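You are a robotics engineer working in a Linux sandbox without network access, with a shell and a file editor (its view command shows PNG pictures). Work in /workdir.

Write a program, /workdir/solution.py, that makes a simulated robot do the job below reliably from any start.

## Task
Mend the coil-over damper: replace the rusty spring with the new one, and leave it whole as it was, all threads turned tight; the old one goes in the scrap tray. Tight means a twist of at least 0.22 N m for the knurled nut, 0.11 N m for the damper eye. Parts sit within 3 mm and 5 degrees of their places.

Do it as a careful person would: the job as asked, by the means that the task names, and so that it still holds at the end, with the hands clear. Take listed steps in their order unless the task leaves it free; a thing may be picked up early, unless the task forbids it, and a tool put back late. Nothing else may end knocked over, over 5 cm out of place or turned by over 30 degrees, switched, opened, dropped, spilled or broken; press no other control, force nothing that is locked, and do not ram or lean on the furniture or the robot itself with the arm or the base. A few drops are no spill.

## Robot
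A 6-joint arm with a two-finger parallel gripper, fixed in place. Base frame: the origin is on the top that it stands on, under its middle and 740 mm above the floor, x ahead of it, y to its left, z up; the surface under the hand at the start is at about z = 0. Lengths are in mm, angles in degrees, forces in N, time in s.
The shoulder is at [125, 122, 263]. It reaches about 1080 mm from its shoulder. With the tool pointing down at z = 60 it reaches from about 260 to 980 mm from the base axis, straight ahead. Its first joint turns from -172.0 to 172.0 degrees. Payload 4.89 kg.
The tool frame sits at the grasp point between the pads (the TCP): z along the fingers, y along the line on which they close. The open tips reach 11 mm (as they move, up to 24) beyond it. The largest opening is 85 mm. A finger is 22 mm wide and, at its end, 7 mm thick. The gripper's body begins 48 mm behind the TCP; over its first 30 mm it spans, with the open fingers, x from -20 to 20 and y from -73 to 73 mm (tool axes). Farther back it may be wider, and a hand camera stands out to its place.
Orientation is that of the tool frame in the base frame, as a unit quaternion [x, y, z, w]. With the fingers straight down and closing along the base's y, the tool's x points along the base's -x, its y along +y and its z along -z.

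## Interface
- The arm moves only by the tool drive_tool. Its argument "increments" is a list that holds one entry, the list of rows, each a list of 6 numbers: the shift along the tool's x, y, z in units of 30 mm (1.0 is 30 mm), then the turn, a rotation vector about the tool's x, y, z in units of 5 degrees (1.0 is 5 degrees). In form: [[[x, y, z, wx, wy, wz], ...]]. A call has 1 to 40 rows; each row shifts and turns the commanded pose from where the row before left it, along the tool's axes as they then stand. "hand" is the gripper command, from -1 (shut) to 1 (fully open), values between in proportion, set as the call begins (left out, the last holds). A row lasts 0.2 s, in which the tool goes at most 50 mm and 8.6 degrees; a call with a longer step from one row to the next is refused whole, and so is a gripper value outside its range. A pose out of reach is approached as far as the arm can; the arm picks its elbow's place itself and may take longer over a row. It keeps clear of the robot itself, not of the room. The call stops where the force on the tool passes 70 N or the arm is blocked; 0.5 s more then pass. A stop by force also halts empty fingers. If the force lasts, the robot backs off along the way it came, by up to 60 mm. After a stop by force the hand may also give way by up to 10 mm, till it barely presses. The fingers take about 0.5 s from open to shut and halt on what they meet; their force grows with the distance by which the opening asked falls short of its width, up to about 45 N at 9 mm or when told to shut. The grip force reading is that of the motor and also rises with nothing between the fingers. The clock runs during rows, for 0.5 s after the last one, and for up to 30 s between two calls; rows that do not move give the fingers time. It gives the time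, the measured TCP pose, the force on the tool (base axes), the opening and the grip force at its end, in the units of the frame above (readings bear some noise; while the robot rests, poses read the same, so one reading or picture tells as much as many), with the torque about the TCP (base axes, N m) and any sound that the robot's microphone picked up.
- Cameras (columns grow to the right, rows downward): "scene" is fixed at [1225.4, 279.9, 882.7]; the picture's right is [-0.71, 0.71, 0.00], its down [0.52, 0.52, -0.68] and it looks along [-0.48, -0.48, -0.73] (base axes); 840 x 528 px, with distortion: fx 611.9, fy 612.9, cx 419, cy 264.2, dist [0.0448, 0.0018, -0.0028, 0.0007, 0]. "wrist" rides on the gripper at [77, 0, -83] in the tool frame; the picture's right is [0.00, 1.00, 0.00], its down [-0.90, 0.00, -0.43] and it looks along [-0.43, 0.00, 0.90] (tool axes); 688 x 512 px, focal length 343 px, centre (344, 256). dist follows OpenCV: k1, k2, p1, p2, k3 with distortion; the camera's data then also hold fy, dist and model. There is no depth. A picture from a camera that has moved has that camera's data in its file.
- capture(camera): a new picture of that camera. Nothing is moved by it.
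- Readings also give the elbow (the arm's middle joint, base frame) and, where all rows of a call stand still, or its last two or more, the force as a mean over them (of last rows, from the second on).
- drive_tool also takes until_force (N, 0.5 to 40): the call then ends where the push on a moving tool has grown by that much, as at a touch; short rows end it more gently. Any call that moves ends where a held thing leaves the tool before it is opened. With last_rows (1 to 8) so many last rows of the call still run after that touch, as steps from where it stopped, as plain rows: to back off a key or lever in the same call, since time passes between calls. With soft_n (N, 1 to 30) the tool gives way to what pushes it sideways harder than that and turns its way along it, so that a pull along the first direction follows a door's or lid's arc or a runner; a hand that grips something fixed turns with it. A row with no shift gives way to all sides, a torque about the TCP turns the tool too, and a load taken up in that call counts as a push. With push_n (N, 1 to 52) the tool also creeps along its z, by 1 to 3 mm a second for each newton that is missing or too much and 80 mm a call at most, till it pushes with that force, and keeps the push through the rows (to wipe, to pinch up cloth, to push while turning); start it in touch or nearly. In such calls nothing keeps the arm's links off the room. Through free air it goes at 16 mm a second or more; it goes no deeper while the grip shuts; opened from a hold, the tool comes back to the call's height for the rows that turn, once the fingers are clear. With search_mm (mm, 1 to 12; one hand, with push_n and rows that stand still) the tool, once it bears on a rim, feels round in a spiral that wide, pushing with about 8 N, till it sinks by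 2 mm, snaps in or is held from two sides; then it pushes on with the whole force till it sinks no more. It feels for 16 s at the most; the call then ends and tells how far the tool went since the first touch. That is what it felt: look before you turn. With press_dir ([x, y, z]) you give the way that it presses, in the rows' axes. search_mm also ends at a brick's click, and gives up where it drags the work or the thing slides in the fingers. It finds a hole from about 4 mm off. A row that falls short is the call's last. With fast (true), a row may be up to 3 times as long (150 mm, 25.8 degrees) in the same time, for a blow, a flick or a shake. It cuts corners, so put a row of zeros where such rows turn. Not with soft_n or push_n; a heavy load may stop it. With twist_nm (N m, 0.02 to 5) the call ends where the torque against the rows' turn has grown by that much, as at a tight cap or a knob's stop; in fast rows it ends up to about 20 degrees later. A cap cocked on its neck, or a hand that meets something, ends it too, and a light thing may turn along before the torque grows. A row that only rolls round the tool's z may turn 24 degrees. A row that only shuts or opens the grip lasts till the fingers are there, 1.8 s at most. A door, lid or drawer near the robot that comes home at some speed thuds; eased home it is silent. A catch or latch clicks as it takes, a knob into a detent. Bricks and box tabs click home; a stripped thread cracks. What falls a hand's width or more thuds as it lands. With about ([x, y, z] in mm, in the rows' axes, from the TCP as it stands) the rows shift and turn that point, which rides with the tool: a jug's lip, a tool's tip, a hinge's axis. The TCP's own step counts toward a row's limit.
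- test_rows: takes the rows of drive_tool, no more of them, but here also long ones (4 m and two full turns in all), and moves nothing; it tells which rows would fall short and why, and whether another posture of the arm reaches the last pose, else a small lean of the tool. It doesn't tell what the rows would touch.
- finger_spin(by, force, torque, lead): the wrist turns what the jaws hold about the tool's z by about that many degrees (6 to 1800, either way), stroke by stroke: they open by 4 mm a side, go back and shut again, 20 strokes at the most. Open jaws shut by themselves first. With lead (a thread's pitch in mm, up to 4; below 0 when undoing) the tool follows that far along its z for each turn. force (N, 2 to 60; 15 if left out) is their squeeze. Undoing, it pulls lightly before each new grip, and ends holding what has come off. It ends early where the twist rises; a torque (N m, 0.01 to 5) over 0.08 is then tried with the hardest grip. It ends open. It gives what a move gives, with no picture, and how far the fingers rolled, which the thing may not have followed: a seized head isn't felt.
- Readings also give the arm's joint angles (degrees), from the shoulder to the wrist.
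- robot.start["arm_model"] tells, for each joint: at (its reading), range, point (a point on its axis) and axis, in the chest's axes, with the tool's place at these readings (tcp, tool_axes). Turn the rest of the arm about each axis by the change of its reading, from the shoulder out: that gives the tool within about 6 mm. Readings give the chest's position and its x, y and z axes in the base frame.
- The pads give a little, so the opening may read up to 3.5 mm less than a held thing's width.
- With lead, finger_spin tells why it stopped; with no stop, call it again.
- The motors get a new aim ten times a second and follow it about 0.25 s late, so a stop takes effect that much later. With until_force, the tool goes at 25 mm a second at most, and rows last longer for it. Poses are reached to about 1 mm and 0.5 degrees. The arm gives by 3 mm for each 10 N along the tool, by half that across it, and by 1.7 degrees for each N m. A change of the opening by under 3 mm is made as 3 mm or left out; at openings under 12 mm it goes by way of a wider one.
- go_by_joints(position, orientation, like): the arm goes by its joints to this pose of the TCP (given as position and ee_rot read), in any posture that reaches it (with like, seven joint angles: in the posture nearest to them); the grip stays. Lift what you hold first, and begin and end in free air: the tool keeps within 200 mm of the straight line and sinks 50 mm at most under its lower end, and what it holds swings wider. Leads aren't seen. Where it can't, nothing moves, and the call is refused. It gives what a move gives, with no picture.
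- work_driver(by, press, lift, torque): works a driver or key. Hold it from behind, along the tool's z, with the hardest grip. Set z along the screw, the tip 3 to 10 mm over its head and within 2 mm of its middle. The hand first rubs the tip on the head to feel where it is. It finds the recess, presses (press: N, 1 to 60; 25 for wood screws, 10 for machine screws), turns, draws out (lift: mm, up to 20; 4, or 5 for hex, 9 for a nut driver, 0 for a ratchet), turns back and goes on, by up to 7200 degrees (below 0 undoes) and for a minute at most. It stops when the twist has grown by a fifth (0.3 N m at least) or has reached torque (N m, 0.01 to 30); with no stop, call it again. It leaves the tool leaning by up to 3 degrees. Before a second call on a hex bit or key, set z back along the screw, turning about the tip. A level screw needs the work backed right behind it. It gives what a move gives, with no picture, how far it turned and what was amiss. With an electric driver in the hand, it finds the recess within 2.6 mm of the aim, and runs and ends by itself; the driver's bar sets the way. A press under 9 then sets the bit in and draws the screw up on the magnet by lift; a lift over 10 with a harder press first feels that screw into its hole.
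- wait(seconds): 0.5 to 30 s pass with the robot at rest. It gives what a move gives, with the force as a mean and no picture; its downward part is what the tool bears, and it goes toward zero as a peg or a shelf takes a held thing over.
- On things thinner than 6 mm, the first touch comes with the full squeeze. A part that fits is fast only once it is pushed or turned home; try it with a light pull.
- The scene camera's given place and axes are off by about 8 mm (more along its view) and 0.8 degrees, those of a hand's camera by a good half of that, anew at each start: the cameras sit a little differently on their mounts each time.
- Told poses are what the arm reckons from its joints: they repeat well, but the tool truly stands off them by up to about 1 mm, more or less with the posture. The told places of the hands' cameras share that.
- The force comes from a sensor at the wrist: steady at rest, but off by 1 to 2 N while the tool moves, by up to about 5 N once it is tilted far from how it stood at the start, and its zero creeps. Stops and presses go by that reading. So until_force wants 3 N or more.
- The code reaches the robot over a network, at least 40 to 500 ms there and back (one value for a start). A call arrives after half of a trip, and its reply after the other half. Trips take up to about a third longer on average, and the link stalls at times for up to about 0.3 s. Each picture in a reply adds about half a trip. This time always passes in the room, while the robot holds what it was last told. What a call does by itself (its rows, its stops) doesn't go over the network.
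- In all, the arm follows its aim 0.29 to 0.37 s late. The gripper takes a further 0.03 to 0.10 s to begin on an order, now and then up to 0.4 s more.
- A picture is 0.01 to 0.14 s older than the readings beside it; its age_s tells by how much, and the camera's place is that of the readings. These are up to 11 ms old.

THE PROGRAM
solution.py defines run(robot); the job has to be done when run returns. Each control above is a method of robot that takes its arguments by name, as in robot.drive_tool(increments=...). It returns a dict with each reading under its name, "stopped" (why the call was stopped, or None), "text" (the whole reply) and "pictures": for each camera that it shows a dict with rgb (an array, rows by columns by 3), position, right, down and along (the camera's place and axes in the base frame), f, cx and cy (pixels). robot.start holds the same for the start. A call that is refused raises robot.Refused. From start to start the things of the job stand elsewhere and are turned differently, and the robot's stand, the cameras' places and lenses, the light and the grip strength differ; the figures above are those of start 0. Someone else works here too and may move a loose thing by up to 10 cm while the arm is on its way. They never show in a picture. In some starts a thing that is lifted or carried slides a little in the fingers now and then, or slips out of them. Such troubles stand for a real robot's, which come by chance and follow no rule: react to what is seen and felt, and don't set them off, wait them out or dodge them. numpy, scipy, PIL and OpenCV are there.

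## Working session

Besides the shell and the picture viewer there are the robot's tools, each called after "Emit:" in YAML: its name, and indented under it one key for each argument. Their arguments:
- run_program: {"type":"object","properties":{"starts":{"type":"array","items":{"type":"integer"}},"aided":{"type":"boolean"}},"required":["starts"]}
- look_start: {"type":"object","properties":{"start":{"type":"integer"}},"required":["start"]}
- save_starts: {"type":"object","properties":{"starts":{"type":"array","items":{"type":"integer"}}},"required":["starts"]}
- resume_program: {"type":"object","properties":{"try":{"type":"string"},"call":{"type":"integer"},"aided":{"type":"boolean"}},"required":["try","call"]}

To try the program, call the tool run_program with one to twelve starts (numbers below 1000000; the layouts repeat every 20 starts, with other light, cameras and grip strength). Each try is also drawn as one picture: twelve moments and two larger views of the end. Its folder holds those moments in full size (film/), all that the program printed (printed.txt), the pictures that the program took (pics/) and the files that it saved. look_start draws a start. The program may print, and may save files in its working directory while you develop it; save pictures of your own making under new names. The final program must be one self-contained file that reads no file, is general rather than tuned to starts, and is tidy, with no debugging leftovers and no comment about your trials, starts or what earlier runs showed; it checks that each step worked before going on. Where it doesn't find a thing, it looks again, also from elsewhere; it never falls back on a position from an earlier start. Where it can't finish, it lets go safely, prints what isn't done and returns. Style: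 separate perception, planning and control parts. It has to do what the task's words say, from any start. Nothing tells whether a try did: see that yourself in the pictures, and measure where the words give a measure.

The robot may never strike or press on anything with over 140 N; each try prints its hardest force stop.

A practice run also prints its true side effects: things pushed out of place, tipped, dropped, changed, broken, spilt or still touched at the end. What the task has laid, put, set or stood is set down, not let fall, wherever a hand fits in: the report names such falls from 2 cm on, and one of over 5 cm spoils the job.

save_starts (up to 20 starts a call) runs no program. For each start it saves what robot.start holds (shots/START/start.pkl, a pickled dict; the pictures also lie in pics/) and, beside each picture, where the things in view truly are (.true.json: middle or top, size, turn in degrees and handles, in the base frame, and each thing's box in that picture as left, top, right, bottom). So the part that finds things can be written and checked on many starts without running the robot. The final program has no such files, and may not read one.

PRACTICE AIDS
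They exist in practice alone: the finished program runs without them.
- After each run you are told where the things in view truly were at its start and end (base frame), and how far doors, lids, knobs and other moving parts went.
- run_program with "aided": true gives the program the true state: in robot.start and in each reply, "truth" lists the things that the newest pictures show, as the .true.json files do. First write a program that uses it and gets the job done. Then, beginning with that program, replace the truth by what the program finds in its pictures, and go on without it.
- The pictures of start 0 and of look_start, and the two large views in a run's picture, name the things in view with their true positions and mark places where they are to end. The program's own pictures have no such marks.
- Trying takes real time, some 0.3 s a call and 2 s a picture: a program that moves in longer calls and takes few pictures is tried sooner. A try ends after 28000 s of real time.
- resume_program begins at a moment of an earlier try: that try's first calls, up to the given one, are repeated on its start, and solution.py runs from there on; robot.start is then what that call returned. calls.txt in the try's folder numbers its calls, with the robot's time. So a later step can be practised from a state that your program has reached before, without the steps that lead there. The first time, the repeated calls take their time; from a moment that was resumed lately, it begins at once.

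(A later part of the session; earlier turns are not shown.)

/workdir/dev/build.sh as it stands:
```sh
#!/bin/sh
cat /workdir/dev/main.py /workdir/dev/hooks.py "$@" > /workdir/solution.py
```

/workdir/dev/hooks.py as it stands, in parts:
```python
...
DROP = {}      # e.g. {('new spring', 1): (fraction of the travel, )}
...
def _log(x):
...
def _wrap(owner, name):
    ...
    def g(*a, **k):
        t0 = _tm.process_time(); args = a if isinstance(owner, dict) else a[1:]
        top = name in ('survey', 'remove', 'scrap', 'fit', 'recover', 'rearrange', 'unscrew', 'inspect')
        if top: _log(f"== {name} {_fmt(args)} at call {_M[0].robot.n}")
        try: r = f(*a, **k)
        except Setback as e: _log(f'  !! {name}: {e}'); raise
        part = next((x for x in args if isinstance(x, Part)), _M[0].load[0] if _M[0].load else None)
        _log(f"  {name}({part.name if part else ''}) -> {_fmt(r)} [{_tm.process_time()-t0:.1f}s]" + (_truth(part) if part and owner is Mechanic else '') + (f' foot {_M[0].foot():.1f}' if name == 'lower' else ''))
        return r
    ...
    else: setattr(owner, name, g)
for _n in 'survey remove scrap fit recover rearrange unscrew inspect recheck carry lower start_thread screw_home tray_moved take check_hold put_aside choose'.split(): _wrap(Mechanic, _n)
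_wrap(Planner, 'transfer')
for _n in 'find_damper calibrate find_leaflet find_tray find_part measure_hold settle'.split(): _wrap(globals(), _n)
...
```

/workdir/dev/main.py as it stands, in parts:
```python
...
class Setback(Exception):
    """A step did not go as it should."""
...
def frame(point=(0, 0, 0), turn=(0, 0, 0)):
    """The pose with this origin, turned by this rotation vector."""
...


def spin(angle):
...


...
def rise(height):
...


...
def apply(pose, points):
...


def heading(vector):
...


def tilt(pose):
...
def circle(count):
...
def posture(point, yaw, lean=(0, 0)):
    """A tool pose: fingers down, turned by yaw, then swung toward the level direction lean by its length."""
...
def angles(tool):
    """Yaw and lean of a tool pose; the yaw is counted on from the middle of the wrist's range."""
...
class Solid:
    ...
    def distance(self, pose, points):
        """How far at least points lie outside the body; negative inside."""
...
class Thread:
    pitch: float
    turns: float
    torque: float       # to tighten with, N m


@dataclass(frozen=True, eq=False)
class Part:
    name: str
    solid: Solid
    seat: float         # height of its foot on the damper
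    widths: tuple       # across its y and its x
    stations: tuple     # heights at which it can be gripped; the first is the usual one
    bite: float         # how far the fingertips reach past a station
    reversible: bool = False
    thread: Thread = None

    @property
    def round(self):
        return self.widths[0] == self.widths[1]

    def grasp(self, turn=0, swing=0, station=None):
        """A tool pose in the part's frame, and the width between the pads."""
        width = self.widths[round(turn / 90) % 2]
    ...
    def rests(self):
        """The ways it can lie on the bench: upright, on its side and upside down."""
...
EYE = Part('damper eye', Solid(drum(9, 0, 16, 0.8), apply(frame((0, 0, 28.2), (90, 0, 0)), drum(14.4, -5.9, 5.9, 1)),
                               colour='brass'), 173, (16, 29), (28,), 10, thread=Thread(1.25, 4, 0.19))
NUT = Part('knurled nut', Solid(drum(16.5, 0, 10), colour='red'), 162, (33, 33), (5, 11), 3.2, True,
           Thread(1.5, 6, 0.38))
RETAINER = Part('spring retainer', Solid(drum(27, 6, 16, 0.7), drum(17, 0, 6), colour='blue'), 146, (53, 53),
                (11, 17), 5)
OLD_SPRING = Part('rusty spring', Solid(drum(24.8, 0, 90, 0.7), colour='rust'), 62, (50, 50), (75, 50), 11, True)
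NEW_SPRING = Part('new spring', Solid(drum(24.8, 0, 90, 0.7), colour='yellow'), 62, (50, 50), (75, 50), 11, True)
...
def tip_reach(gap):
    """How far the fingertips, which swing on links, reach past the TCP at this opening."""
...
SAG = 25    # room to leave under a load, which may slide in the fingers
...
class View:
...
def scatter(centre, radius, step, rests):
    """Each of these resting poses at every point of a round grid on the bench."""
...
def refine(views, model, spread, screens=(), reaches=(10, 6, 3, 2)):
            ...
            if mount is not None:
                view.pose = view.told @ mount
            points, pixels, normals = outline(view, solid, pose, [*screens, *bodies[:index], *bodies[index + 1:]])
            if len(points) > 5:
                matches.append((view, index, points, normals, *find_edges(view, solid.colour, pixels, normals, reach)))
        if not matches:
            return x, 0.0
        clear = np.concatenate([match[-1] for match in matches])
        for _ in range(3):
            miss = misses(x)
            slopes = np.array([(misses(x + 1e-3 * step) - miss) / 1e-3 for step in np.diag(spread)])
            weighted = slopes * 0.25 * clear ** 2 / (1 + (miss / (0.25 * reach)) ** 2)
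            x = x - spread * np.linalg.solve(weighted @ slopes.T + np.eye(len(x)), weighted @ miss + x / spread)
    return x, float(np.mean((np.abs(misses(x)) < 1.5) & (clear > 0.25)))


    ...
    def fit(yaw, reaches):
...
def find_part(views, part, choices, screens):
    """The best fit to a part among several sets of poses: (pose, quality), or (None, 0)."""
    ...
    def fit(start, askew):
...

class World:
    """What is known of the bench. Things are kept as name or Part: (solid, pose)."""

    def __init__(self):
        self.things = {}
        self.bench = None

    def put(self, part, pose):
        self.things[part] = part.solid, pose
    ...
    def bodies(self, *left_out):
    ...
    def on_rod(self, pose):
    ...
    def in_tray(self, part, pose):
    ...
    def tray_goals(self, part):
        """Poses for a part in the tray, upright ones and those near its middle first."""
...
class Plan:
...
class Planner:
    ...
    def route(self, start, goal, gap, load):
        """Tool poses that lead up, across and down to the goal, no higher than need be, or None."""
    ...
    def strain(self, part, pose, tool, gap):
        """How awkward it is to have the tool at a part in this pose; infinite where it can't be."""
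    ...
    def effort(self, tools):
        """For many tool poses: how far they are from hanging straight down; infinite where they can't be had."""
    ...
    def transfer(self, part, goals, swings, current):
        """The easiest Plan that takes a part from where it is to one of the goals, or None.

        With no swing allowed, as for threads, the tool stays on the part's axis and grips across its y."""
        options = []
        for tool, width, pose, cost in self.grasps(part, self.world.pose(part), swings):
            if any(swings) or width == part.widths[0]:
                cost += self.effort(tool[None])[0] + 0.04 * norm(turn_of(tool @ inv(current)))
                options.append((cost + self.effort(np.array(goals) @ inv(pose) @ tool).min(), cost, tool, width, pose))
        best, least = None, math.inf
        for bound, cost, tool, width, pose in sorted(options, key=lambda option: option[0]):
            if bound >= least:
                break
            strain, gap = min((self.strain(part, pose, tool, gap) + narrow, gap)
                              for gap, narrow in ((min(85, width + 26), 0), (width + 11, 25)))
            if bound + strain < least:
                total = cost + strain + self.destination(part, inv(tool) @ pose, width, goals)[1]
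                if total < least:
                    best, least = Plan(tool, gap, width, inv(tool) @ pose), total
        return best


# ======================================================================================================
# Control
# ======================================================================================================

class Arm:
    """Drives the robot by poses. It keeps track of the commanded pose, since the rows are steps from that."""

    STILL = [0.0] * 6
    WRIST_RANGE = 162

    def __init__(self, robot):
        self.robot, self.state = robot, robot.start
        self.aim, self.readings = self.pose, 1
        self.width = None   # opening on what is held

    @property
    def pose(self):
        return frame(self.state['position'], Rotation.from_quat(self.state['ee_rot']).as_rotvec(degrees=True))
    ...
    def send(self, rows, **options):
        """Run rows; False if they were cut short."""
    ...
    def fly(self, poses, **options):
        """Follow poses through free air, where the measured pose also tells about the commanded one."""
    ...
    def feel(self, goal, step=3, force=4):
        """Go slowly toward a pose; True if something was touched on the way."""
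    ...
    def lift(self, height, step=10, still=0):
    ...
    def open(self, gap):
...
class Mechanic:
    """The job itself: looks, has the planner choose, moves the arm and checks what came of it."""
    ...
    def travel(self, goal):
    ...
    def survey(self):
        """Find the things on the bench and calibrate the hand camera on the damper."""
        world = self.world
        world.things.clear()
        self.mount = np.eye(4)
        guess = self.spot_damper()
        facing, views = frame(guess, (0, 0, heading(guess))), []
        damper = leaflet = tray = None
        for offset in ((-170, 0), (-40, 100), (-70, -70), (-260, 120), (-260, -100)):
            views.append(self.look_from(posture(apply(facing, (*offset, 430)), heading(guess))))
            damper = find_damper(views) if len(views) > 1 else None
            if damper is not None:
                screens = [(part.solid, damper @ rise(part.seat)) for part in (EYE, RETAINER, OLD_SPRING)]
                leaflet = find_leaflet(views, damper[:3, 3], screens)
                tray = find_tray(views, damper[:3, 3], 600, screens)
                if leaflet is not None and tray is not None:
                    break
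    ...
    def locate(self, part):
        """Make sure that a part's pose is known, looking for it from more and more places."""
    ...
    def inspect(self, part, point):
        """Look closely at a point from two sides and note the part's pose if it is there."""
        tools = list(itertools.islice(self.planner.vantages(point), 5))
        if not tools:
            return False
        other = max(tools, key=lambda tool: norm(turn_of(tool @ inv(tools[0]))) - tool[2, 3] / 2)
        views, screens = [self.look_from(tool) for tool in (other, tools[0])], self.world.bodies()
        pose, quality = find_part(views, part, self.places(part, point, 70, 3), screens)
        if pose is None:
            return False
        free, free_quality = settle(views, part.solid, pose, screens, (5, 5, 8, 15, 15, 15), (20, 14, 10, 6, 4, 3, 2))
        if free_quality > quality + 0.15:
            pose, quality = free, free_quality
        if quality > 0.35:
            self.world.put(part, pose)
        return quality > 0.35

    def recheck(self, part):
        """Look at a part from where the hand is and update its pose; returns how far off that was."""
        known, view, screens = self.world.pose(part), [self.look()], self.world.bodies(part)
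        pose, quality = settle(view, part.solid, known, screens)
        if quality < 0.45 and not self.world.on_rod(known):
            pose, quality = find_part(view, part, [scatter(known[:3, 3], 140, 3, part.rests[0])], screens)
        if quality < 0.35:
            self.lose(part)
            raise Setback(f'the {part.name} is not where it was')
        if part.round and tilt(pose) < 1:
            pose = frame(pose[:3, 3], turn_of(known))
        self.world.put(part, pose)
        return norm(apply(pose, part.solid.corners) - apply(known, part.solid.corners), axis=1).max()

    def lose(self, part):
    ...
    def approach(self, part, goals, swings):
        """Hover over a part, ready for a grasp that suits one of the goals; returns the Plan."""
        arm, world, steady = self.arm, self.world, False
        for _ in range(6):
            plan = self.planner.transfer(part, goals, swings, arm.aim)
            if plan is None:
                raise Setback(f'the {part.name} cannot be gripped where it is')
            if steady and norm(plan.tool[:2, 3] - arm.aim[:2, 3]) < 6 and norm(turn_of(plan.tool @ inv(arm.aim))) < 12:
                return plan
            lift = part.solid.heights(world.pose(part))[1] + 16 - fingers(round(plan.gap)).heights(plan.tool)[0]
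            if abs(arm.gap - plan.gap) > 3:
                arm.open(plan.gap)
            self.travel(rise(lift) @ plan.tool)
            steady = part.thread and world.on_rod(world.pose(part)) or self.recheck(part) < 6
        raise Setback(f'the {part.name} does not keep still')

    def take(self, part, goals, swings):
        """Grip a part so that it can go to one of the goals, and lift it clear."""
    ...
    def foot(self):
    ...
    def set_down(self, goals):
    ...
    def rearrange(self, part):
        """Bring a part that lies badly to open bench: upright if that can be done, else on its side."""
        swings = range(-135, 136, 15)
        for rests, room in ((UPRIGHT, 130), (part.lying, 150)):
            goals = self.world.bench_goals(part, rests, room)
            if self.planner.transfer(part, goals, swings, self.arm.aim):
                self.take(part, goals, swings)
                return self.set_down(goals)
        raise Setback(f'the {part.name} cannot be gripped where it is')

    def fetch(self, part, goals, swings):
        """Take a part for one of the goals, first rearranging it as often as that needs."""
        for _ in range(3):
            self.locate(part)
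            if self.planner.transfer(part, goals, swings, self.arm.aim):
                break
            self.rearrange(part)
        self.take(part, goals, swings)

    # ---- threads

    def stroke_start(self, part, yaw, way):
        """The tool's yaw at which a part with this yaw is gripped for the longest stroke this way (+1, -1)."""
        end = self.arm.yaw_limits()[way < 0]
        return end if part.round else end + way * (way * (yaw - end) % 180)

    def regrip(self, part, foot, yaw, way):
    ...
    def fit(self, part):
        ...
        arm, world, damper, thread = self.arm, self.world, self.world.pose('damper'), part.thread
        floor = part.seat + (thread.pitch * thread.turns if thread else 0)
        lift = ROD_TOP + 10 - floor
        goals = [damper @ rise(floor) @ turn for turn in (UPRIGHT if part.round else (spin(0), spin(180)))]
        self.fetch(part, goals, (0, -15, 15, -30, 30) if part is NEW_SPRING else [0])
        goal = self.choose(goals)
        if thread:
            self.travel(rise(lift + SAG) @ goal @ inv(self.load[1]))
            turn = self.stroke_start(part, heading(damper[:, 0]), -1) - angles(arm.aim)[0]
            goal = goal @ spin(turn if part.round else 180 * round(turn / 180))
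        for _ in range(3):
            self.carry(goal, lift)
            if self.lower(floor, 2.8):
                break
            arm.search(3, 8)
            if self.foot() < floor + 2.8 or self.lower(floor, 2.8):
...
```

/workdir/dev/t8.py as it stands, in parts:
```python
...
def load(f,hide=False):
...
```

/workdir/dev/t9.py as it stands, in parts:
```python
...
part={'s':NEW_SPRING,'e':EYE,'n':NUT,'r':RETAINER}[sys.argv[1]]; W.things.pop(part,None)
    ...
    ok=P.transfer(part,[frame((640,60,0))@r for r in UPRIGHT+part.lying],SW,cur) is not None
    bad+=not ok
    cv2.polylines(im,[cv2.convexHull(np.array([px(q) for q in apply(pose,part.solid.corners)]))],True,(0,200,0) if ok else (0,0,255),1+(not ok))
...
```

View /tmp/a.png

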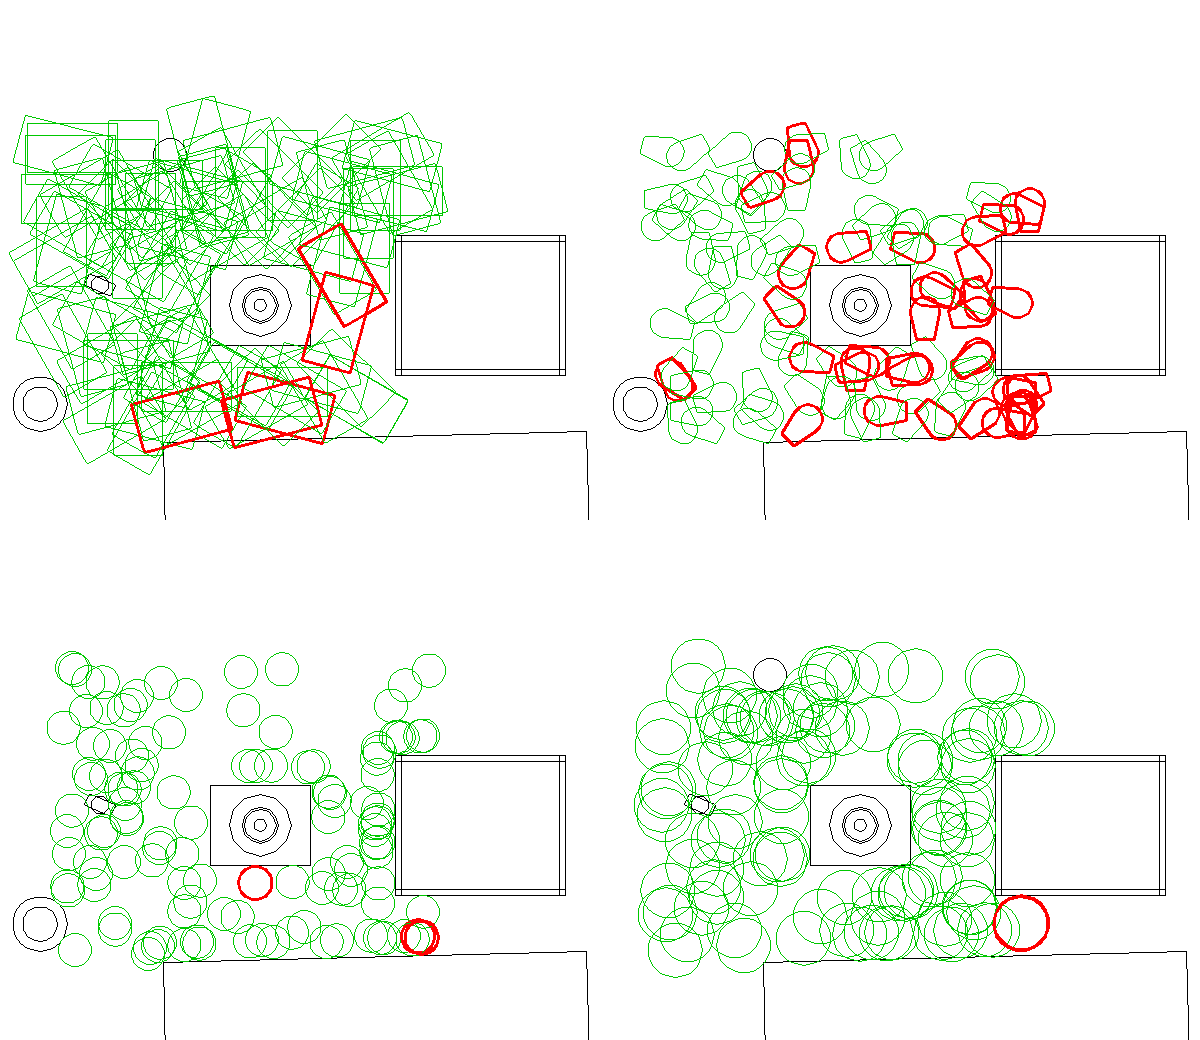

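```bash
cd /workdir && python - <<'EOF'
s=open('dev/main.py').read()
def rep(a,b,cnt=1):
    global s
    assert s.count(a)>=1,a
    s=s.replace(a,b)
def between(a,b,new):
    global s
    i=s.index(a); j=s.index(b,i); s=s[:i]+new+s[j:]
rep("""                    best, least = Plan(tool, gap, width, inv(tool) @ pose), total
        return best
""","""                    best, least = Plan(tool, gap, width, inv(tool) @ pose), total
        return best

    def drag(self, part):
        \"\"\"A tool pose with the shut fingertips on a part, and a shift that draws it into the open; or None.\"\"\"
        def room(shift):
            return min(solid.distance(at, skin + shift).min() for solid, at in self.world.bodies(part))

        pose = self.world.pose(part)
        skin = apply(pose, part.solid.skin)
        shifts = [shift for shift in np.pad(50 * circle(16), ((0, 0), (0, 1)))
                  if min(room(share * shift) for share in (0.2, 0.5, 1)) > min(room(0), 3) - 1]
        top = (*apply(pose, part.solid.middle)[:2], skin[:, 2].max())
        tools = np.array([posture(top, yaw, lean) @ rise(-tip_reach(0)) for yaw in range(0, 360, 30)
                          for lean in np.vstack([(0, 0), 15 * circle(8), 30 * circle(8)])])
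        tools = [tool for tool in tools[np.argsort(self.effort(tools))] if self.strain(part, pose, tool, 0) < math.inf]
        for shift, tool in itertools.product(sorted(shifts, key=room, reverse=True), tools):
            if all(self.strain(part, pose, frame(share * shift) @ tool, 0) < math.inf for share in (0.3, 0.6, 1)):
                return tool, shift
        return None
""")
rep("""                return self.set_down(goals)
        raise Setback(f'the {part.name} cannot be gripped where it is')
""","""                return self.set_down(goals)
        self.draw_out(part)

    def draw_out(self, part):
        \"\"\"Draw a part that is hemmed in into the open, with the fingertips resting on it.\"\"\"
        arm, way = self.arm, self.planner.drag(part)
        if way is None or self.world.on_rod(self.world.pose(part)):
            raise Setback(f'the {part.name} cannot be gripped where it is')
        tool, shift = way
        arm.open(3)
        self.travel(rise(25) @ tool)
        if arm.feel(rise(-4) @ tool, step=1.5):
            arm.lift(-1)
            arm.feel(frame(shift) @ arm.aim, force=12)
        self.world.put(part, frame(shift / 2) @ self.world.pose(part))
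        arm.lift(40)
        arm.open(85)
        self.lose(part)
""")
rep("""        for _ in range(3):
            self.locate(part)
            if self.planner.transfer(part, goals, swings, self.arm.aim):
                break
            self.rearrange(part)
        self.take(part, goals, swings)
""","""        for _ in range(5):
            self.locate(part)
            if self.planner.transfer(part, goals, swings, self.arm.aim):
                return self.take(part, goals, swings)
            self.rearrange(part)
        raise Setback(f'the {part.name} cannot be gripped as it has to be')
""")
rep("    bite: float         # how far the fingertips reach past a station\n","    bite: float         # how far the fingertips reach past a station\n    likeness: float     # the share of its outline that has to fit for it to count as seen\n")
rep("(28,), 10, thread=","(28,), 10, 0.35, thread=")
rep("(5, 11), 3.2, True,","(5, 11), 3.2, 0.55, True,")
rep("(11, 17), 5)","(11, 17), 5, 0.6)")
rep("(75, 50), 11, True)","(75, 50), 11, 0.4, True)")
rep("""        if quality > 0.35:
            self.world.put(part, pose)
        return quality > 0.35
""","""        if quality > part.likeness:
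            self.world.put(part, pose)
        return quality > part.likeness
""")
rep("        if quality < 0.45 and not self.world.on_rod(known):","        if quality < part.likeness + 0.1 and not self.world.on_rod(known):")
between("            pose, quality = find_part(view, part, [scatter(known","        if part.round and tilt(pose) < 1:",
"""            found = find_part(view, part, [scatter(known[:3, 3], 140, 3, part.rests[0])], screens)
            pose, quality = max((pose, quality), found, key=lambda fit: fit[1])
        if quality < part.likeness:
            self.lose(part)
            raise Setback(f'the {part.name} is not where it was')
""")
# eye wind-up
rep("    torque: float       # to tighten with, N m\n","    torque: float       # to tighten with, N m\n    slack: float = 0    # by this angle it is tight before its last turn is full\n")
rep("Thread(1.25, 4, 0.19)","Thread(1.25, 4, 0.19, 4)")
rep("goal = goal @ spin(turn if part.round else 180 * round(turn / 180))","goal = goal @ spin(turn if part.round else 180 * round(turn / 180) - thread.slack)")
rep("turn = self.stroke_start(part, heading(damper[:, 0]), -1) - angles(arm.aim)[0]","turn = self.stroke_start(part, heading(damper[:, 0]) - thread.slack, -1) - angles(arm.aim)[0]")
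# shortcuts
rep("""        world = self.world
        self.fetch(part, world.tray_goals(part), range(-135, 136, 15))
""","""        world = self.world
        self.locate(part)
        if world.in_tray(part, world.pose(part)) and not self.planner.transfer(part, world.tray_goals(part), ANY_SWING,
                                                                                self.arm.aim):
            return
        self.fetch(part, world.tray_goals(part), ANY_SWING)
""")
rep("        swings = range(-135, 136, 15)\n        for rests, room","        for rests, room")
rep("""            if self.planner.transfer(part, goals, swings, self.arm.aim):
                self.take(part, goals, swings)
""","""            if self.planner.transfer(part, goals, ANY_SWING, self.arm.aim):
                self.take(part, goals, ANY_SWING)
""")
rep("class World:","ANY_SWING = range(-135, 136, 15)    # angles between the tool and the axis of a gripped part\n\n\nclass World:")
rep("        for _ in range(6):\n            try:","        for _ in range(8):\n            try:")
open('dev/main.py','w').write(s)

s=open('dev/hooks.py').read()
rep("tray_moved take ","tray_moved draw_out take ")
rep("'rearrange', 'unscrew', 'inspect')","'rearrange', 'unscrew', 'inspect', 'draw_out')")
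rep("_wrap(Planner, 'transfer')","_wrap(Planner, 'transfer'); _wrap(Planner, 'drag')")
open('dev/hooks.py','w').write(s)
EOF
cat > dev/drops.py <<'EOF'


# ---- deliberate drops, to exercise the recoveries (development only)
_carry = Mechanic.carry; _done = {}; _rng = []
def _carry2(s, goal, lift):
    if not _rng: _rng.append(np.random.default_rng(int(abs(np.sum(s.robot.start['pictures']['wrist']['rgb'][::50, ::50].astype(int))))))
    rng = _rng[0]; part = s.load[0]; key = part.name, _STEP[0]
    if key not in _done:
        _done[key] = rng.random() < PDROP
        if _done[key]:
            path = s.planner.route(s.arm.aim, rise(lift + SAG) @ goal @ inv(s.load[1]), s.arm.gap, s.load)
            s.arm.fly(path[:max(1, int(len(path) * rng.random()))])
            s.arm.send([[0, 0, 0, 0, rng.choice([-1, 1]) * rng.random() * 1.5, 0]] * 2)
            _log(f'  ** DROP {part.name} foot {s.foot():.0f} at {np.round(s.arm.aim[:3, 3])}'); print('DROP', part.name, round(s.foot()))
            s.arm.open(s.arm.gap + 8)
            raise Setback('the part slipped out of the fingers')
    return _carry(s, goal, lift)
Mechanic.carry = _carry2
_STEP = ['']; _persist = Mechanic.persist
def _persist2(s, step, *a): _STEP[0] = 'fit' if step.__func__ is Mechanic.fit else 'off'; return _persist(s, step, *a)
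Mechanic.persist = _persist2
PDROP = 0.35
EOF
cat >> dev/t9.py <<'EOF'
EOF
sed -i 's/    bad+=not ok/    if not ok: t=time.time(); dr=P.drag(part); print(np.round(p), dr and (np.round(angles(dr[0])[1]),np.round(dr[1])),round(time.time()-t,1))\n    bad+=not ok/' dev/t9.py; python dev/t9.py s; python dev/t9.py e | cut -c1-110 | tail -22; dev/build.sh dev/drops.py; python -c "import solution"
```

```text
[ 893. -125.    0.] (array([ 0., -0.]), array([ 0., 50.,  0.])) 0.9
[ 835. -258.    0.] (array([ 0., -0.]), array([46., 19.,  0.])) 0.8
[ 822. -263.    0.] (array([ 0., -0.]), array([46., 19.,  0.])) 0.8
[ 732. -267.    0.] (array([ 0., -0.]), array([-46.,  19.,   0.])) 0.9
[ 888. -173.    0.] (array([ 0., -0.]), array([ -0., -50.,   0.])) 0.8
5 120
[ 928. -149.    0.] (array([ 0., -0.]), array([-19.,  46.,   0.])) 0.7
[ 836. -261.    0.] (array([-15.,  -0.]), array([-46.,  19.,   0.])) 0.9
[ 887. -270.    0.] (array([ 0., -0.]), array([19., 46.,  0.])) 0.7
[ 971. -262.    0.] (array([ 11., -11.]), array([-46.,  19.,   0.])) 0.4
[ 861. -222.    0.] (array([0., 0.]), array([-46., -19.,   0.])) 0.9
[798. -96.   0.] (array([15., -0.]), array([ 0., 50.,  0.])) 1.0
[ 761. -209.    0.] (array([0., 0.]), array([-35., -35.,   0.])) 0.9
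[ 882. -143.    0.] (array([ 0., -0.]), array([19., 46.,  0.])) 0.9
[ 972. -268.    0.] (array([ 11., -11.]), array([-46.,  19.,   0.])) 0.4
[714. -39.   0.] (array([0., 0.]), array([-19., -46.,   0.])) 0.8
[ 978. -238.    0.] None 0.4
[ 973. -245.    0.] (array([15., -0.]), array([-50.,   0.,   0.])) 0.4
[ 858. -218.    0.] (array([0., 0.]), array([-46., -19.,   0.])) 0.9
[ 924. -117.    0.] (array([ 0., -0.]), array([-19.,  46.,   0.])) 0.7
[ 875. -168.    0.] (array([ -0., -15.]), array([ 35., -35.,   0.])) 0.9
[ 954. -273.    0.] (array([ 11., -11.]), array([-46.,  19.,   0.])) 0.5
[ 808. -218.    0.] (array([-11.,  11.]), array([ 46., -19.,   0.])) 0.9
[ 972. -264.    0.] (array([ 11., -11.]), array([-46.,  19.,   0.])) 0.4
[ 735. -158.    0.] (array([ 0., -0.]), array([-50.,   0.,   0.])) 1.0
[933. -80.   0.] (array([  0., -15.]), array([ 0., 50.,  0.])) 0.8
[ 753. -274.    0.] (array([ 0., -0.]), array([-35.,  35.,   0.])) 0.9
41 120
```

Emit:
run_program:
  starts: [2,3,4,5,6,7,9,17]
  aided: true

```text
start 2: the program ran to its end; ended at 791 s after 413 calls; force stops 0; side effects: none; picture: runs/012_start2/film.png
truly, at the start (base frame, mm): new spring middle [726.0, -62.0, 45.0], turned -7.0 degrees; spring retainer middle [810.0, -155.0, 154.0], turned 180.0 degrees; knurled nut middle [810.0, -155.0, 167.0], turned -180.0 degrees; damper eye middle [810.0, -155.0, 194.0], turned 180.0 degrees; rusty spring middle [810.0, -155.0, 107.0], turned 180.0 degrees; scrap tray top [1030.0, -155.0, 4.0], turned 180.0 degrees
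truly, at the end (base frame, mm): new spring middle [809.0, -154.0, 107.0], turned 33.0 degrees; spring retainer middle [810.0, -155.0, 154.0], turned -141.0 degrees; knurled nut middle [810.0, -155.0, 167.0], turned -92.0 degrees; damper eye middle [810.0, -155.0, 194.0], turned 180.0 degrees; rusty spring middle [1007.0, -155.0, 49.0], turned -179.0 degrees
DROP new spring 180
Setback: the part slipped out of the fingers.
The damper is mended and the rusty spring is in the scrap tray.

start 3: the program ran to its end; ended at 847 s after 361 calls; force stops 0; side effects: hub spacer was pushed out of place; damper rusty was dropped, not set down; picture: runs/012_start3/film.png
truly, at the start (base frame, mm): new spring middle [688.0, -204.0, 45.0], turned 62.0 degrees; spring retainer middle [810.0, -205.0, 154.0], turned 180.0 degrees; knurled nut middle [810.0, -205.0, 167.0], turned -180.0 degrees; damper eye middle [810.0, -205.0, 194.0], turned 180.0 degrees; rusty spring middle [810.0, -205.0, 107.0], turned 180.0 degrees; scrap tray top [1030.0, -205.0, 4.0], turned 180.0 degrees
truly, at the end (base frame, mm): spring retainer middle [750.0, 5.0, 8.0], turned -180.0 degrees; knurled nut middle [651.0, -75.0, 5.0], turned 151.0 degrees; rusty spring middle [1020.0, 131.0, 24.0], turned 175.0 degrees; scrap tray top [1024.0, -216.0, 4.0], turned -175.0 degrees; bearing spacer middle [1088.0, 32.0, 8.0], turned 179.0 degrees; scrap tray middle [1024.0, -216.0, 20.0], turned -175.0 degrees
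DROP damper eye 216
Setback: the part slipped out of the fingers.
DROP rusty spring 131
Setback: the part slipped out of the fingers.
Setback: the rusty spring is not to be seen.
Setback: the rusty spring is not to be seen.
Setback: there is no clear way.
Setback: there is no clear way.
Setback: there is no clear way.
Setback: there is no clear way.
Setback: there is no clear way.
Stopped: there is no clear way. Not done: put the rusty spring in the scrap tray; fit the new spring; fit the spring retainer; fit the knurled nut; fit the damper eye.
Setback: there is no clear way.
Setback: there is no clear way.
Setback: there is no clear way.
Setback: there is no clear way.
Setback: there is no clear way.
Setback: there is no clear way.
Setback: there is no clear way.
Setback: there is no clear way.

start 4: the program ran to its end; ended at 730 s after 390 calls; force stops 0; side effects: none; picture: runs/012_start4/film.png
truly, at the start (base frame, mm): new spring middle [574.0, -364.0, 45.0], turned 57.0 degrees; spring retainer middle [760.0, -155.0, 154.0], turned 180.0 degrees; knurled nut middle [760.0, -155.0, 167.0], turned -180.0 degrees; damper eye middle [760.0, -155.0, 194.0], turned 180.0 degrees; rusty spring middle [760.0, -155.0, 107.0], turned 180.0 degrees; scrap tray top [980.0, -155.0, 4.0], turned 180.0 degrees
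truly, at the end (base frame, mm): new spring middle [760.0, -154.0, 107.0], turned 72.0 degrees; spring retainer middle [760.0, -155.0, 154.0], turned 165.0 degrees; knurled nut middle [760.0, -155.0, 167.0], turned -78.0 degrees; damper eye middle [760.0, -155.0, 194.0], turned -178.0 degrees; rusty spring middle [983.0, -156.0, 49.0], turned -180.0 degrees
The damper is mended and the rusty spring is in the scrap tray.

start 5: the program ran to its end; ended at 451 s after 255 calls; force stops 0; side effects: damper rusty was dropped, not set down; picture: runs/012_start5/film.png
truly, at the start (base frame, mm): new spring middle [680.0, -186.0, 45.0], turned 88.0 degrees; spring retainer middle [810.0, -155.0, 154.0], turned 180.0 degrees; knurled nut middle [810.0, -155.0, 167.0], turned -180.0 degrees; damper eye middle [810.0, -155.0, 194.0], turned 180.0 degrees; rusty spring middle [810.0, -155.0, 107.0], turned 180.0 degrees; scrap tray top [1030.0, -155.0, 4.0], turned 180.0 degrees
truly, at the end (base frame, mm): new spring middle [680.0, -186.0, 45.0], turned 88.0 degrees; spring retainer middle [730.0, 46.0, 8.0], turned -164.0 degrees; knurled nut middle [794.0, -73.0, 5.0], turned -126.0 degrees; damper eye middle [650.0, -45.0, 21.0], turned -180.0 degrees; rusty spring middle [1018.0, -142.0, 49.0], turned 20.0 degrees; scrap tray top [1034.0, -153.0, 4.0], turned 179.0 degrees; scrap tray middle [1034.0, -153.0, 20.0], turned 179.0 degrees; bearing spacer middle [1010.0, 70.0, 8.0], turned -170.0 degrees; leaflet middle [712.0, -404.0, 133.0], turned -165.0 degrees
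DROP knurled nut 176
Setback: the part slipped out of the fingers.
DROP rusty spring 216
Setback: the part slipped out of the fingers.
Setback: the rusty spring is not where it was.
Setback: there is no clear way.
Setback: there is no clear way.
Setback: there is no clear way.
Setback: there is no clear way.
Setback: there is no clear way.
Setback: there is no clear way.
Stopped: there is no clear way. Not done: put the rusty spring in the scrap tray; fit the new spring; fit the spring retainer; fit the knurled nut; fit the damper eye.
Setback: there is no clear way.
Setback: there is no clear way.
Setback: there is no clear way.
Setback: there is no clear way.
Setback: there is no clear way.
Setback: there is no clear way.
Setback: there is no clear way.
Setback: there is no clear way.

start 6: the program ran to its end; ended at 920 s after 431 calls; force stops 0; side effects: none; picture: runs/012_start6/film.png
truly, at the start (base frame, mm): new spring middle [652.0, -125.0, 45.0], turned 157.0 degrees; spring retainer middle [810.0, -155.0, 154.0], turned 180.0 degrees; knurled nut middle [810.0, -155.0, 167.0], turned 180.0 degrees; damper eye middle [810.0, -155.0, 194.0], turned 180.0 degrees; rusty spring middle [810.0, -155.0, 107.0], turned 180.0 degrees; scrap tray top [1030.0, -155.0, 4.0], turned 180.0 degrees
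truly, at the end (base frame, mm): new spring middle [810.0, -154.0, 107.0], turned -157.0 degrees; spring retainer middle [810.0, -155.0, 154.0], turned 168.0 degrees; knurled nut middle [810.0, -155.0, 167.0], turned -83.0 degrees; damper eye middle [810.0, -155.0, 194.0], turned 180.0 degrees; rusty spring middle [1009.0, -155.0, 49.0], turned 180.0 degrees
DROP new spring 214
Setback: the part slipped out of the fingers.
DROP spring retainer 68
Setback: the part slipped out of the fingers.
The damper is mended and the rusty spring is in the scrap tray.

start 7: the program ran to its end; ended at 1253 s after 570 calls; force stops 0; side effects: none; picture: runs/012_start7/film.png
truly, at the start (base frame, mm): new spring middle [631.0, -202.0, 45.0], turned 86.0 degrees; spring retainer middle [760.0, -155.0, 154.0], turned 180.0 degrees; knurled nut middle [760.0, -155.0, 167.0], turned 180.0 degrees; damper eye middle [760.0, -155.0, 194.0], turned 180.0 degrees; rusty spring middle [760.0, -155.0, 107.0], turned 180.0 degrees; scrap tray top [980.0, -155.0, 4.0], turned 180.0 degrees
truly, at the end (base frame, mm): new spring middle [761.0, -155.0, 107.0], turned 85.0 degrees; spring retainer middle [760.0, -155.0, 154.0], turned -150.0 degrees; knurled nut middle [760.0, -155.0, 167.0], turned -179.0 degrees; damper eye middle [760.0, -155.0, 194.0], turned -6.0 degrees; rusty spring middle [981.0, -155.0, 49.0], turned -180.0 degrees; scrap tray top [981.0, -155.0, 4.0], turned 180.0 degrees
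DROP damper eye 237
Setback: the part slipped out of the fingers.
DROP spring retainer 103
Setback: the part slipped out of the fingers.
DROP knurled nut 239
Setback: the part slipped out of the fingers.
Setback: the damper eye cannot be brought there as it is held.
DROP damper eye 44
Setback: the part slipped out of the fingers.
Setback: the damper eye has slid too far in the fingers.
Setback: the damper eye has slid too far in the fingers.
The damper is mended and the rusty spring is in the scrap tray.

start 9: the program ran to its end; ended at 736 s after 409 calls; force stops 0; side effects: none; picture: runs/012_start9/film.png
truly, at the start (base frame, mm): new spring middle [856.0, -249.0, 45.0], turned -123.0 degrees; spring retainer middle [810.0, -155.0, 154.0], turned 180.0 degrees; knurled nut middle [810.0, -155.0, 167.0], turned -180.0 degrees; damper eye middle [810.0, -155.0, 194.0], turned 180.0 degrees; rusty spring middle [810.0, -155.0, 107.0], turned 180.0 degrees; scrap tray top [1030.0, -155.0, 4.0], turned 180.0 degrees
truly, at the end (base frame, mm): new spring middle [809.0, -154.0, 107.0], turned 177.0 degrees; spring retainer middle [810.0, -155.0, 154.0], turned 165.0 degrees; knurled nut middle [810.0, -155.0, 167.0], turned -78.0 degrees; damper eye middle [810.0, -155.0, 194.0], turned -179.0 degrees; rusty spring middle [1041.0, -162.0, 28.0], turned 91.0 degrees; scrap tray top [1041.0, -162.0, 4.0], turned -179.0 degrees
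DROP rusty spring 138
Setback: the part slipped out of the fingers.
The damper is mended and the rusty spring is in the scrap tray.

start 17: the program ran to its end; ended at 669 s after 374 calls; force stops 0; side effects: none; picture: runs/012_start17/film.png
truly, at the start (base frame, mm): new spring middle [317.0, -496.0, 45.0], turned -144.0 degrees; spring retainer middle [463.0, -682.0, 154.0], turned 135.0 degrees; knurled nut middle [463.0, -682.0, 167.0], turned 135.0 degrees; damper eye middle [463.0, -682.0, 194.0], turned 135.0 degrees; rusty spring middle [463.0, -682.0, 107.0], turned 135.0 degrees; scrap tray top [619.0, -838.0, 4.0], turned 135.0 degrees
truly, at the end (base frame, mm): new spring middle [463.0, -684.0, 107.0], turned -158.0 degrees; spring retainer middle [463.0, -683.0, 154.0], turned 137.0 degrees; knurled nut middle [585.0, -924.0, 5.0], turned -157.0 degrees; damper eye middle [283.0, -631.0, 21.0], turned 105.0 degrees; rusty spring middle [618.0, -840.0, 49.0], turned -171.0 degrees; scrap tray top [621.0, -835.0, 4.0], turned 135.0 degrees
DROP knurled nut 218
Setback: the part slipped out of the fingers.
DROP spring retainer 216
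Setback: the part slipped out of the fingers.
DROP rusty spring 227
Setback: the part slipped out of the fingers.
Setback: the spring retainer is not where it was.
Setback: the spring retainer is not where it was.
Setback: the spring retainer is not where it was.
Setback: the spring retainer is not where it was.
Setback: the knurled nut cannot be gripped where it is.
Setback: the knurled nut cannot be gripped where it is.
Setback: the knurled nut cannot be gripped where it is.
Setback: the knurled nut cannot be gripped where it is.
Setback: the knurled nut cannot be gripped where it is.
Setback: the knurled nut cannot be gripped where it is.
Setback: the knurled nut cannot be gripped where it is.
Setback: the knurled nut cannot be gripped where it is.
Stopped: the knurled nut cannot be gripped where it is. Not done: fit the knurled nut; fit the damper eye.
```

```bash
cd /workdir; f(){ awk '/DROP '"$2"'/{f=1} f' runs/012_start$1/log.txt | grep -v '^      #.*picture' | cut -c1-185; }; f 3 rusty | grep -v "^      #" | head -50; f 3 rusty | grep -B8 -m1 "no clear"; echo; f 5 rusty | head -50
```

```text
  ** DROP rusty spring foot 131 at [ 954. -205.  219.]
  !! scrap: the part slipped out of the fingers
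== recover () at call 186
  recover() -> None [0.0s]
== scrap (rusty spring) at call 190
== inspect (rusty spring, [1025.4, 39.9, 24.8]) at call 192
  inspect(rusty spring) -> False [0.0s]
== inspect (rusty spring, [1025.4, 39.9, 24.8]) at call 192
  inspect(rusty spring) -> False [0.0s]
== inspect (rusty spring, [1025.4, 9.3, 24.8]) at call 194
  settle() -> (<[1019.3, -9.1, 24.8] head 179.5 tilt 90.0>, 0.60) [0.0s]
  find_part(rusty spring) -> (<[1019.3, -9.1, 24.8] head 179.5 tilt 90.0>, 0.60) [0.6s]
  settle() -> (<[1019.0, -9.1, 25.9] head 179.8 tilt 90.4>, 0.64) [0.0s]
  inspect(rusty spring) -> True [0.7s] TRUE [1018.0, 35.0, 25.0] yaw -180.0 tilt 90 err [1.7, 0.9, -0.2]
  transfer(rusty spring) -> None [0.1s]
== rearrange (rusty spring) at call 198
  transfer(rusty spring) -> None [0.1s]
  transfer(rusty spring) -> None [0.1s]
== draw_out (rusty spring) at call 198
  drag(rusty spring) -> (<[1013.6, 35.9, 72.4] yaw 0 lean [15.0, 0.0]>, [0.0, 50.0, 0.0]) [0.2s]
  draw_out(rusty spring) -> None [0.3s]
  rearrange(rusty spring) -> None [0.5s]
== inspect (rusty spring, [1029.1, 80.5, 24.8]) at call 207
  inspect(rusty spring) -> False [0.0s]
== inspect (rusty spring, [1029.1, 80.5, 24.8]) at call 207
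  inspect(rusty spring) -> False [0.0s]
== inspect (rusty spring, [1039.3, 60.1, 24.8]) at call 209
  inspect(rusty spring) -> False [0.0s]
== inspect (rusty spring, [1039.3, 60.1, 24.8]) at call 211
  inspect(rusty spring) -> False [0.0s]
== inspect (rusty spring, [1029.1, 80.5, 24.8]) at call 213
  inspect(rusty spring) -> False [0.0s]
== inspect (rusty spring, [1029.1, 80.5, 24.8]) at call 213
  inspect(rusty spring) -> False [0.0s]
== inspect (rusty spring, [1039.3, 90.7, 24.8]) at call 219
  inspect(rusty spring) -> False [0.0s]
== inspect (rusty spring, [1018.9, 80.5, 24.8]) at call 221
  settle() -> (<[1015.8, 33.5, 24.8] head 177.0 tilt 90.0>, 0.55) [0.0s]
  find_part(rusty spring) -> (<[1015.8, 33.5, 24.8] head 177.0 tilt 90.0>, 0.55) [0.8s]
  settle() -> (<[1016.7, 33.6, 23.7] head 178.2 tilt 90.3>, 0.63) [0.0s]
  inspect(rusty spring) -> True [0.9s] TRUE [1016.0, 78.0, 24.0] yaw 178.0 tilt 90 err [2.1, 0.5, 0.8]
  transfer(rusty spring) -> None [0.1s]
== rearrange (rusty spring) at call 225
  transfer(rusty spring) -> None [0.1s]
  transfer(rusty spring) -> None [0.1s]
== draw_out (rusty spring) at call 225
  drag(rusty spring) -> (<[1012.0, 78.5, 72.4] yaw -0 lean [15.0, 0.0]>, [0.0, 50.0, 0.0]) [0.2s]
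  draw_out(rusty spring) -> None [0.3s]
  rearrange(rusty spring) -> None [0.5s]
== inspect (rusty spring, [1027.5, 123.1, 24.8]) at call 234
  inspect(rusty spring) -> False [0.0s]
      #318 t=776.1 rows=20 {} p=[814.2, 96.6, 329.6] yaw=-4.4 lean=[0.0, 0.1] F=[0.13, 0.32, 0.25] T=-0.01 gap=85.3 
== inspect (rusty spring, [1029.3, 133.7, 24.8]) at call 319
  inspect(rusty spring) -> False [0.0s]
      #320 t=780.0 rows=9 {} p=[788.6, 223.9, 329.4] yaw=4.9 lean=[0.0, -0.2] F=[0.01, -0.22, 0.27] T=0.0 gap=85.3 
      #322 t=783.0 rows=5 {} p=[774.6, 267.3, 329.7] yaw=7.9 lean=[0.0, -0.1] F=[0.18, 0.26, 0.04] T=-0.02 gap=85.3 
== inspect (rusty spring, [957.8, 174.6, 45.0]) at call 323
      #324 t=787.6 rows=13 {} p=[926.4, 90.1, 284.9] yaw=69.4 lean=[-0.3, -0.0] F=[0.14, 0.29, 0.53] T=-0.01 gap=85.3 
  !! inspect: there is no clear way

  ** DROP rusty spring foot 216 at [ 843. -154.  301.]
      #186 t=347.2 rows=3 {'hand': 0.33411764705882363} p=[843.3, -153.6, 301.3] yaw=-16.1 lean=[13.6, -4.1] F=[-1.01, 0.72, -0.78] T=-0.01 gap=57.4 
  !! scrap: the part slipped out of the fingers
== recover () at call 186
      #188 t=353.3 rows=3 {'hand': 0.6329411764705883} p=[843.3, -153.6, 301.3] yaw=-16.1 lean=[13.6, -4.1] F=[-0.96, 0.68, -0.54] T=-0.01 gap=69.1 
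      #189 t=354.2 rows=1 {} p=[843.3, -153.6, 301.3] yaw=-16.1 lean=[13.6, -4.1] F=[-0.96, 0.7, -0.55] T=0.0 gap=69.1 
      #190 t=355.6 rows=3 {'hand': 1.0} p=[843.3, -153.6, 301.2] yaw=-16.1 lean=[13.6, -4.1] F=[-0.95, 0.7, -0.55] T=-0.02 gap=85.2 
  recover() -> None [0.0s]
== scrap (rusty spring) at call 190
      #191 t=357.6 rows=6 {} p=[807.3, -146.6, 330.5] yaw=-21.3 lean=[-0.1, -0.1] F=[-0.61, 0.59, -0.01] T=-0.01 gap=85.2 
== inspect (rusty spring, [1046.7, -144.2, 24.8]) at call 192
  inspect(rusty spring) -> False [0.0s]
== inspect (rusty spring, [1046.7, -144.2, 24.8]) at call 192
  inspect(rusty spring) -> False [0.0s]
      #193 t=362.6 rows=20 {} p=[807.4, -146.6, 329.9] yaw=108.7 lean=[0.2, 0.0] F=[-0.16, 0.51, -0.18] T=0.0 gap=85.2 
== inspect (rusty spring, [1056.9, -144.2, 24.8]) at call 194
  inspect(rusty spring) -> False [0.0s]
== inspect (rusty spring, [1056.9, -144.2, 24.8]) at call 194
  inspect(rusty spring) -> False [0.0s]
      #195 t=370.7 rows=36 {} p=[807.0, -146.8, 330.1] yaw=-151.5 lean=[0.0, -0.0] F=[-0.04, 0.53, -0.16] T=-0.02 gap=85.2 
      #197 t=375.6 rows=20 {} p=[811.7, -119.6, 330.1] yaw=-19.5 lean=[-0.2, -0.3] F=[-0.13, 0.27, -0.07] T=0.0 gap=85.2 
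== inspect (rusty spring, [1026.3, -144.2, 45.0]) at call 198
  inspect(rusty spring) -> False [0.0s]
== inspect (rusty spring, [1046.7, -144.2, 24.8]) at call 198
  inspect(rusty spring) -> False [0.0s]
      #199 t=378.5 rows=9 {} p=[820.2, 17.0, 329.6] yaw=-9.8 lean=[-0.2, 0.1] F=[0.12, 0.47, -0.04] T=0.0 gap=85.2 
== inspect (rusty spring, [1067.1, -174.8, 24.8]) at call 200
  inspect(rusty spring) -> False [0.0s]
== inspect (rusty spring, [1016.1, -144.2, 24.8]) at call 200
  inspect(rusty spring) -> False [0.0s]
      #201 t=380.9 rows=7 {} p=[743.5, 20.1, 330.0] yaw=-9.8 lean=[-0.1, 0.1] F=[-0.04, 0.16, -0.22] T=0.0 gap=85.2 
== inspect (rusty spring, [1036.5, -154.4, 45.0]) at call 202
  inspect(rusty spring) -> False [0.0s]
== inspect (rusty spring, [1087.5, -164.6, 24.8]) at call 202
  inspect(rusty spring) -> False [0.0s]
      #203 t=384.3 rows=12 {} p=[643.7, -153.5, 329.7] yaw=-24.5 lean=[-0.0, -0.1] F=[-0.18, 0.36, 0.2] T=0.0 gap=85.2 
== inspect (rusty spring, [1097.8, -134.0, 24.8]) at call 204
  inspect(rusty spring) -> False [0.0s]
== inspect (rusty spring, [1016.1, -134.0, 24.8]) at call 204
      #205 t=388.2 rows=15 {} p=[930.9, -104.9, 265.0] yaw=-18.6 lean=[-0.0, -0.2] F=[-0.04, 0.51, 0.18] T=0.0 gap=85.2 
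      #207 t=389.9 rows=4 {} p=[930.9, -105.0, 265.0] yaw=-18.6 lean=[-0.0, -0.2] F=[-0.08, 0.38, -0.11] T=0.01 gap=85.2 
  settle() -> (<[1019.6, -143.0, 0.0] head -1.3 tilt 0.0>, 0.99) [0.0s]
  settle() -> (<[1082.0, -160.2, 24.8] head -105.6 tilt 90.0>, 0.45) [0.0s]
  find_part(rusty spring) -> (<[1019.6, -143.0, 0.0] head -1.3 tilt 0.0>, 0.99) [0.9s]
  settle() -> (<[1022.1, -144.5, -7.8] head -4.8 tilt 7.9>, 0.79) [0.0s]
  inspect(rusty spring) -> True [1.0s] TRUE [1018.0, -142.0, 49.0] yaw 20.0 tilt 180 err [1.6, -1.0, -4.0]
  transfer(rusty spring) -> Plan(tool=<[1017.2, -138.6, 83.6] yaw -61 lean [14.0, -26.0]> gap=76) [0.7s]
  transfer(rusty spring) -> Plan(tool=<[1017.2, -138.6, 83.6] yaw -61 lean [14.0, -26.0]> gap=76) [0.6s]
  transfer(rusty spring) -> Plan(tool=<[1017.2, -138.6, 83.6] yaw -61 lean [14.0, -26.0]> gap=76) [0.6s]
      #209 t=394.4 rows=3 {'hand': 0.7882352941176471} p=[931.4, -105.6, 264.9] yaw=-18.6 lean=[-0.0, -0.2] F=[-0.13, 0.6, 0.04] T=0.0 gap=76.3 
```

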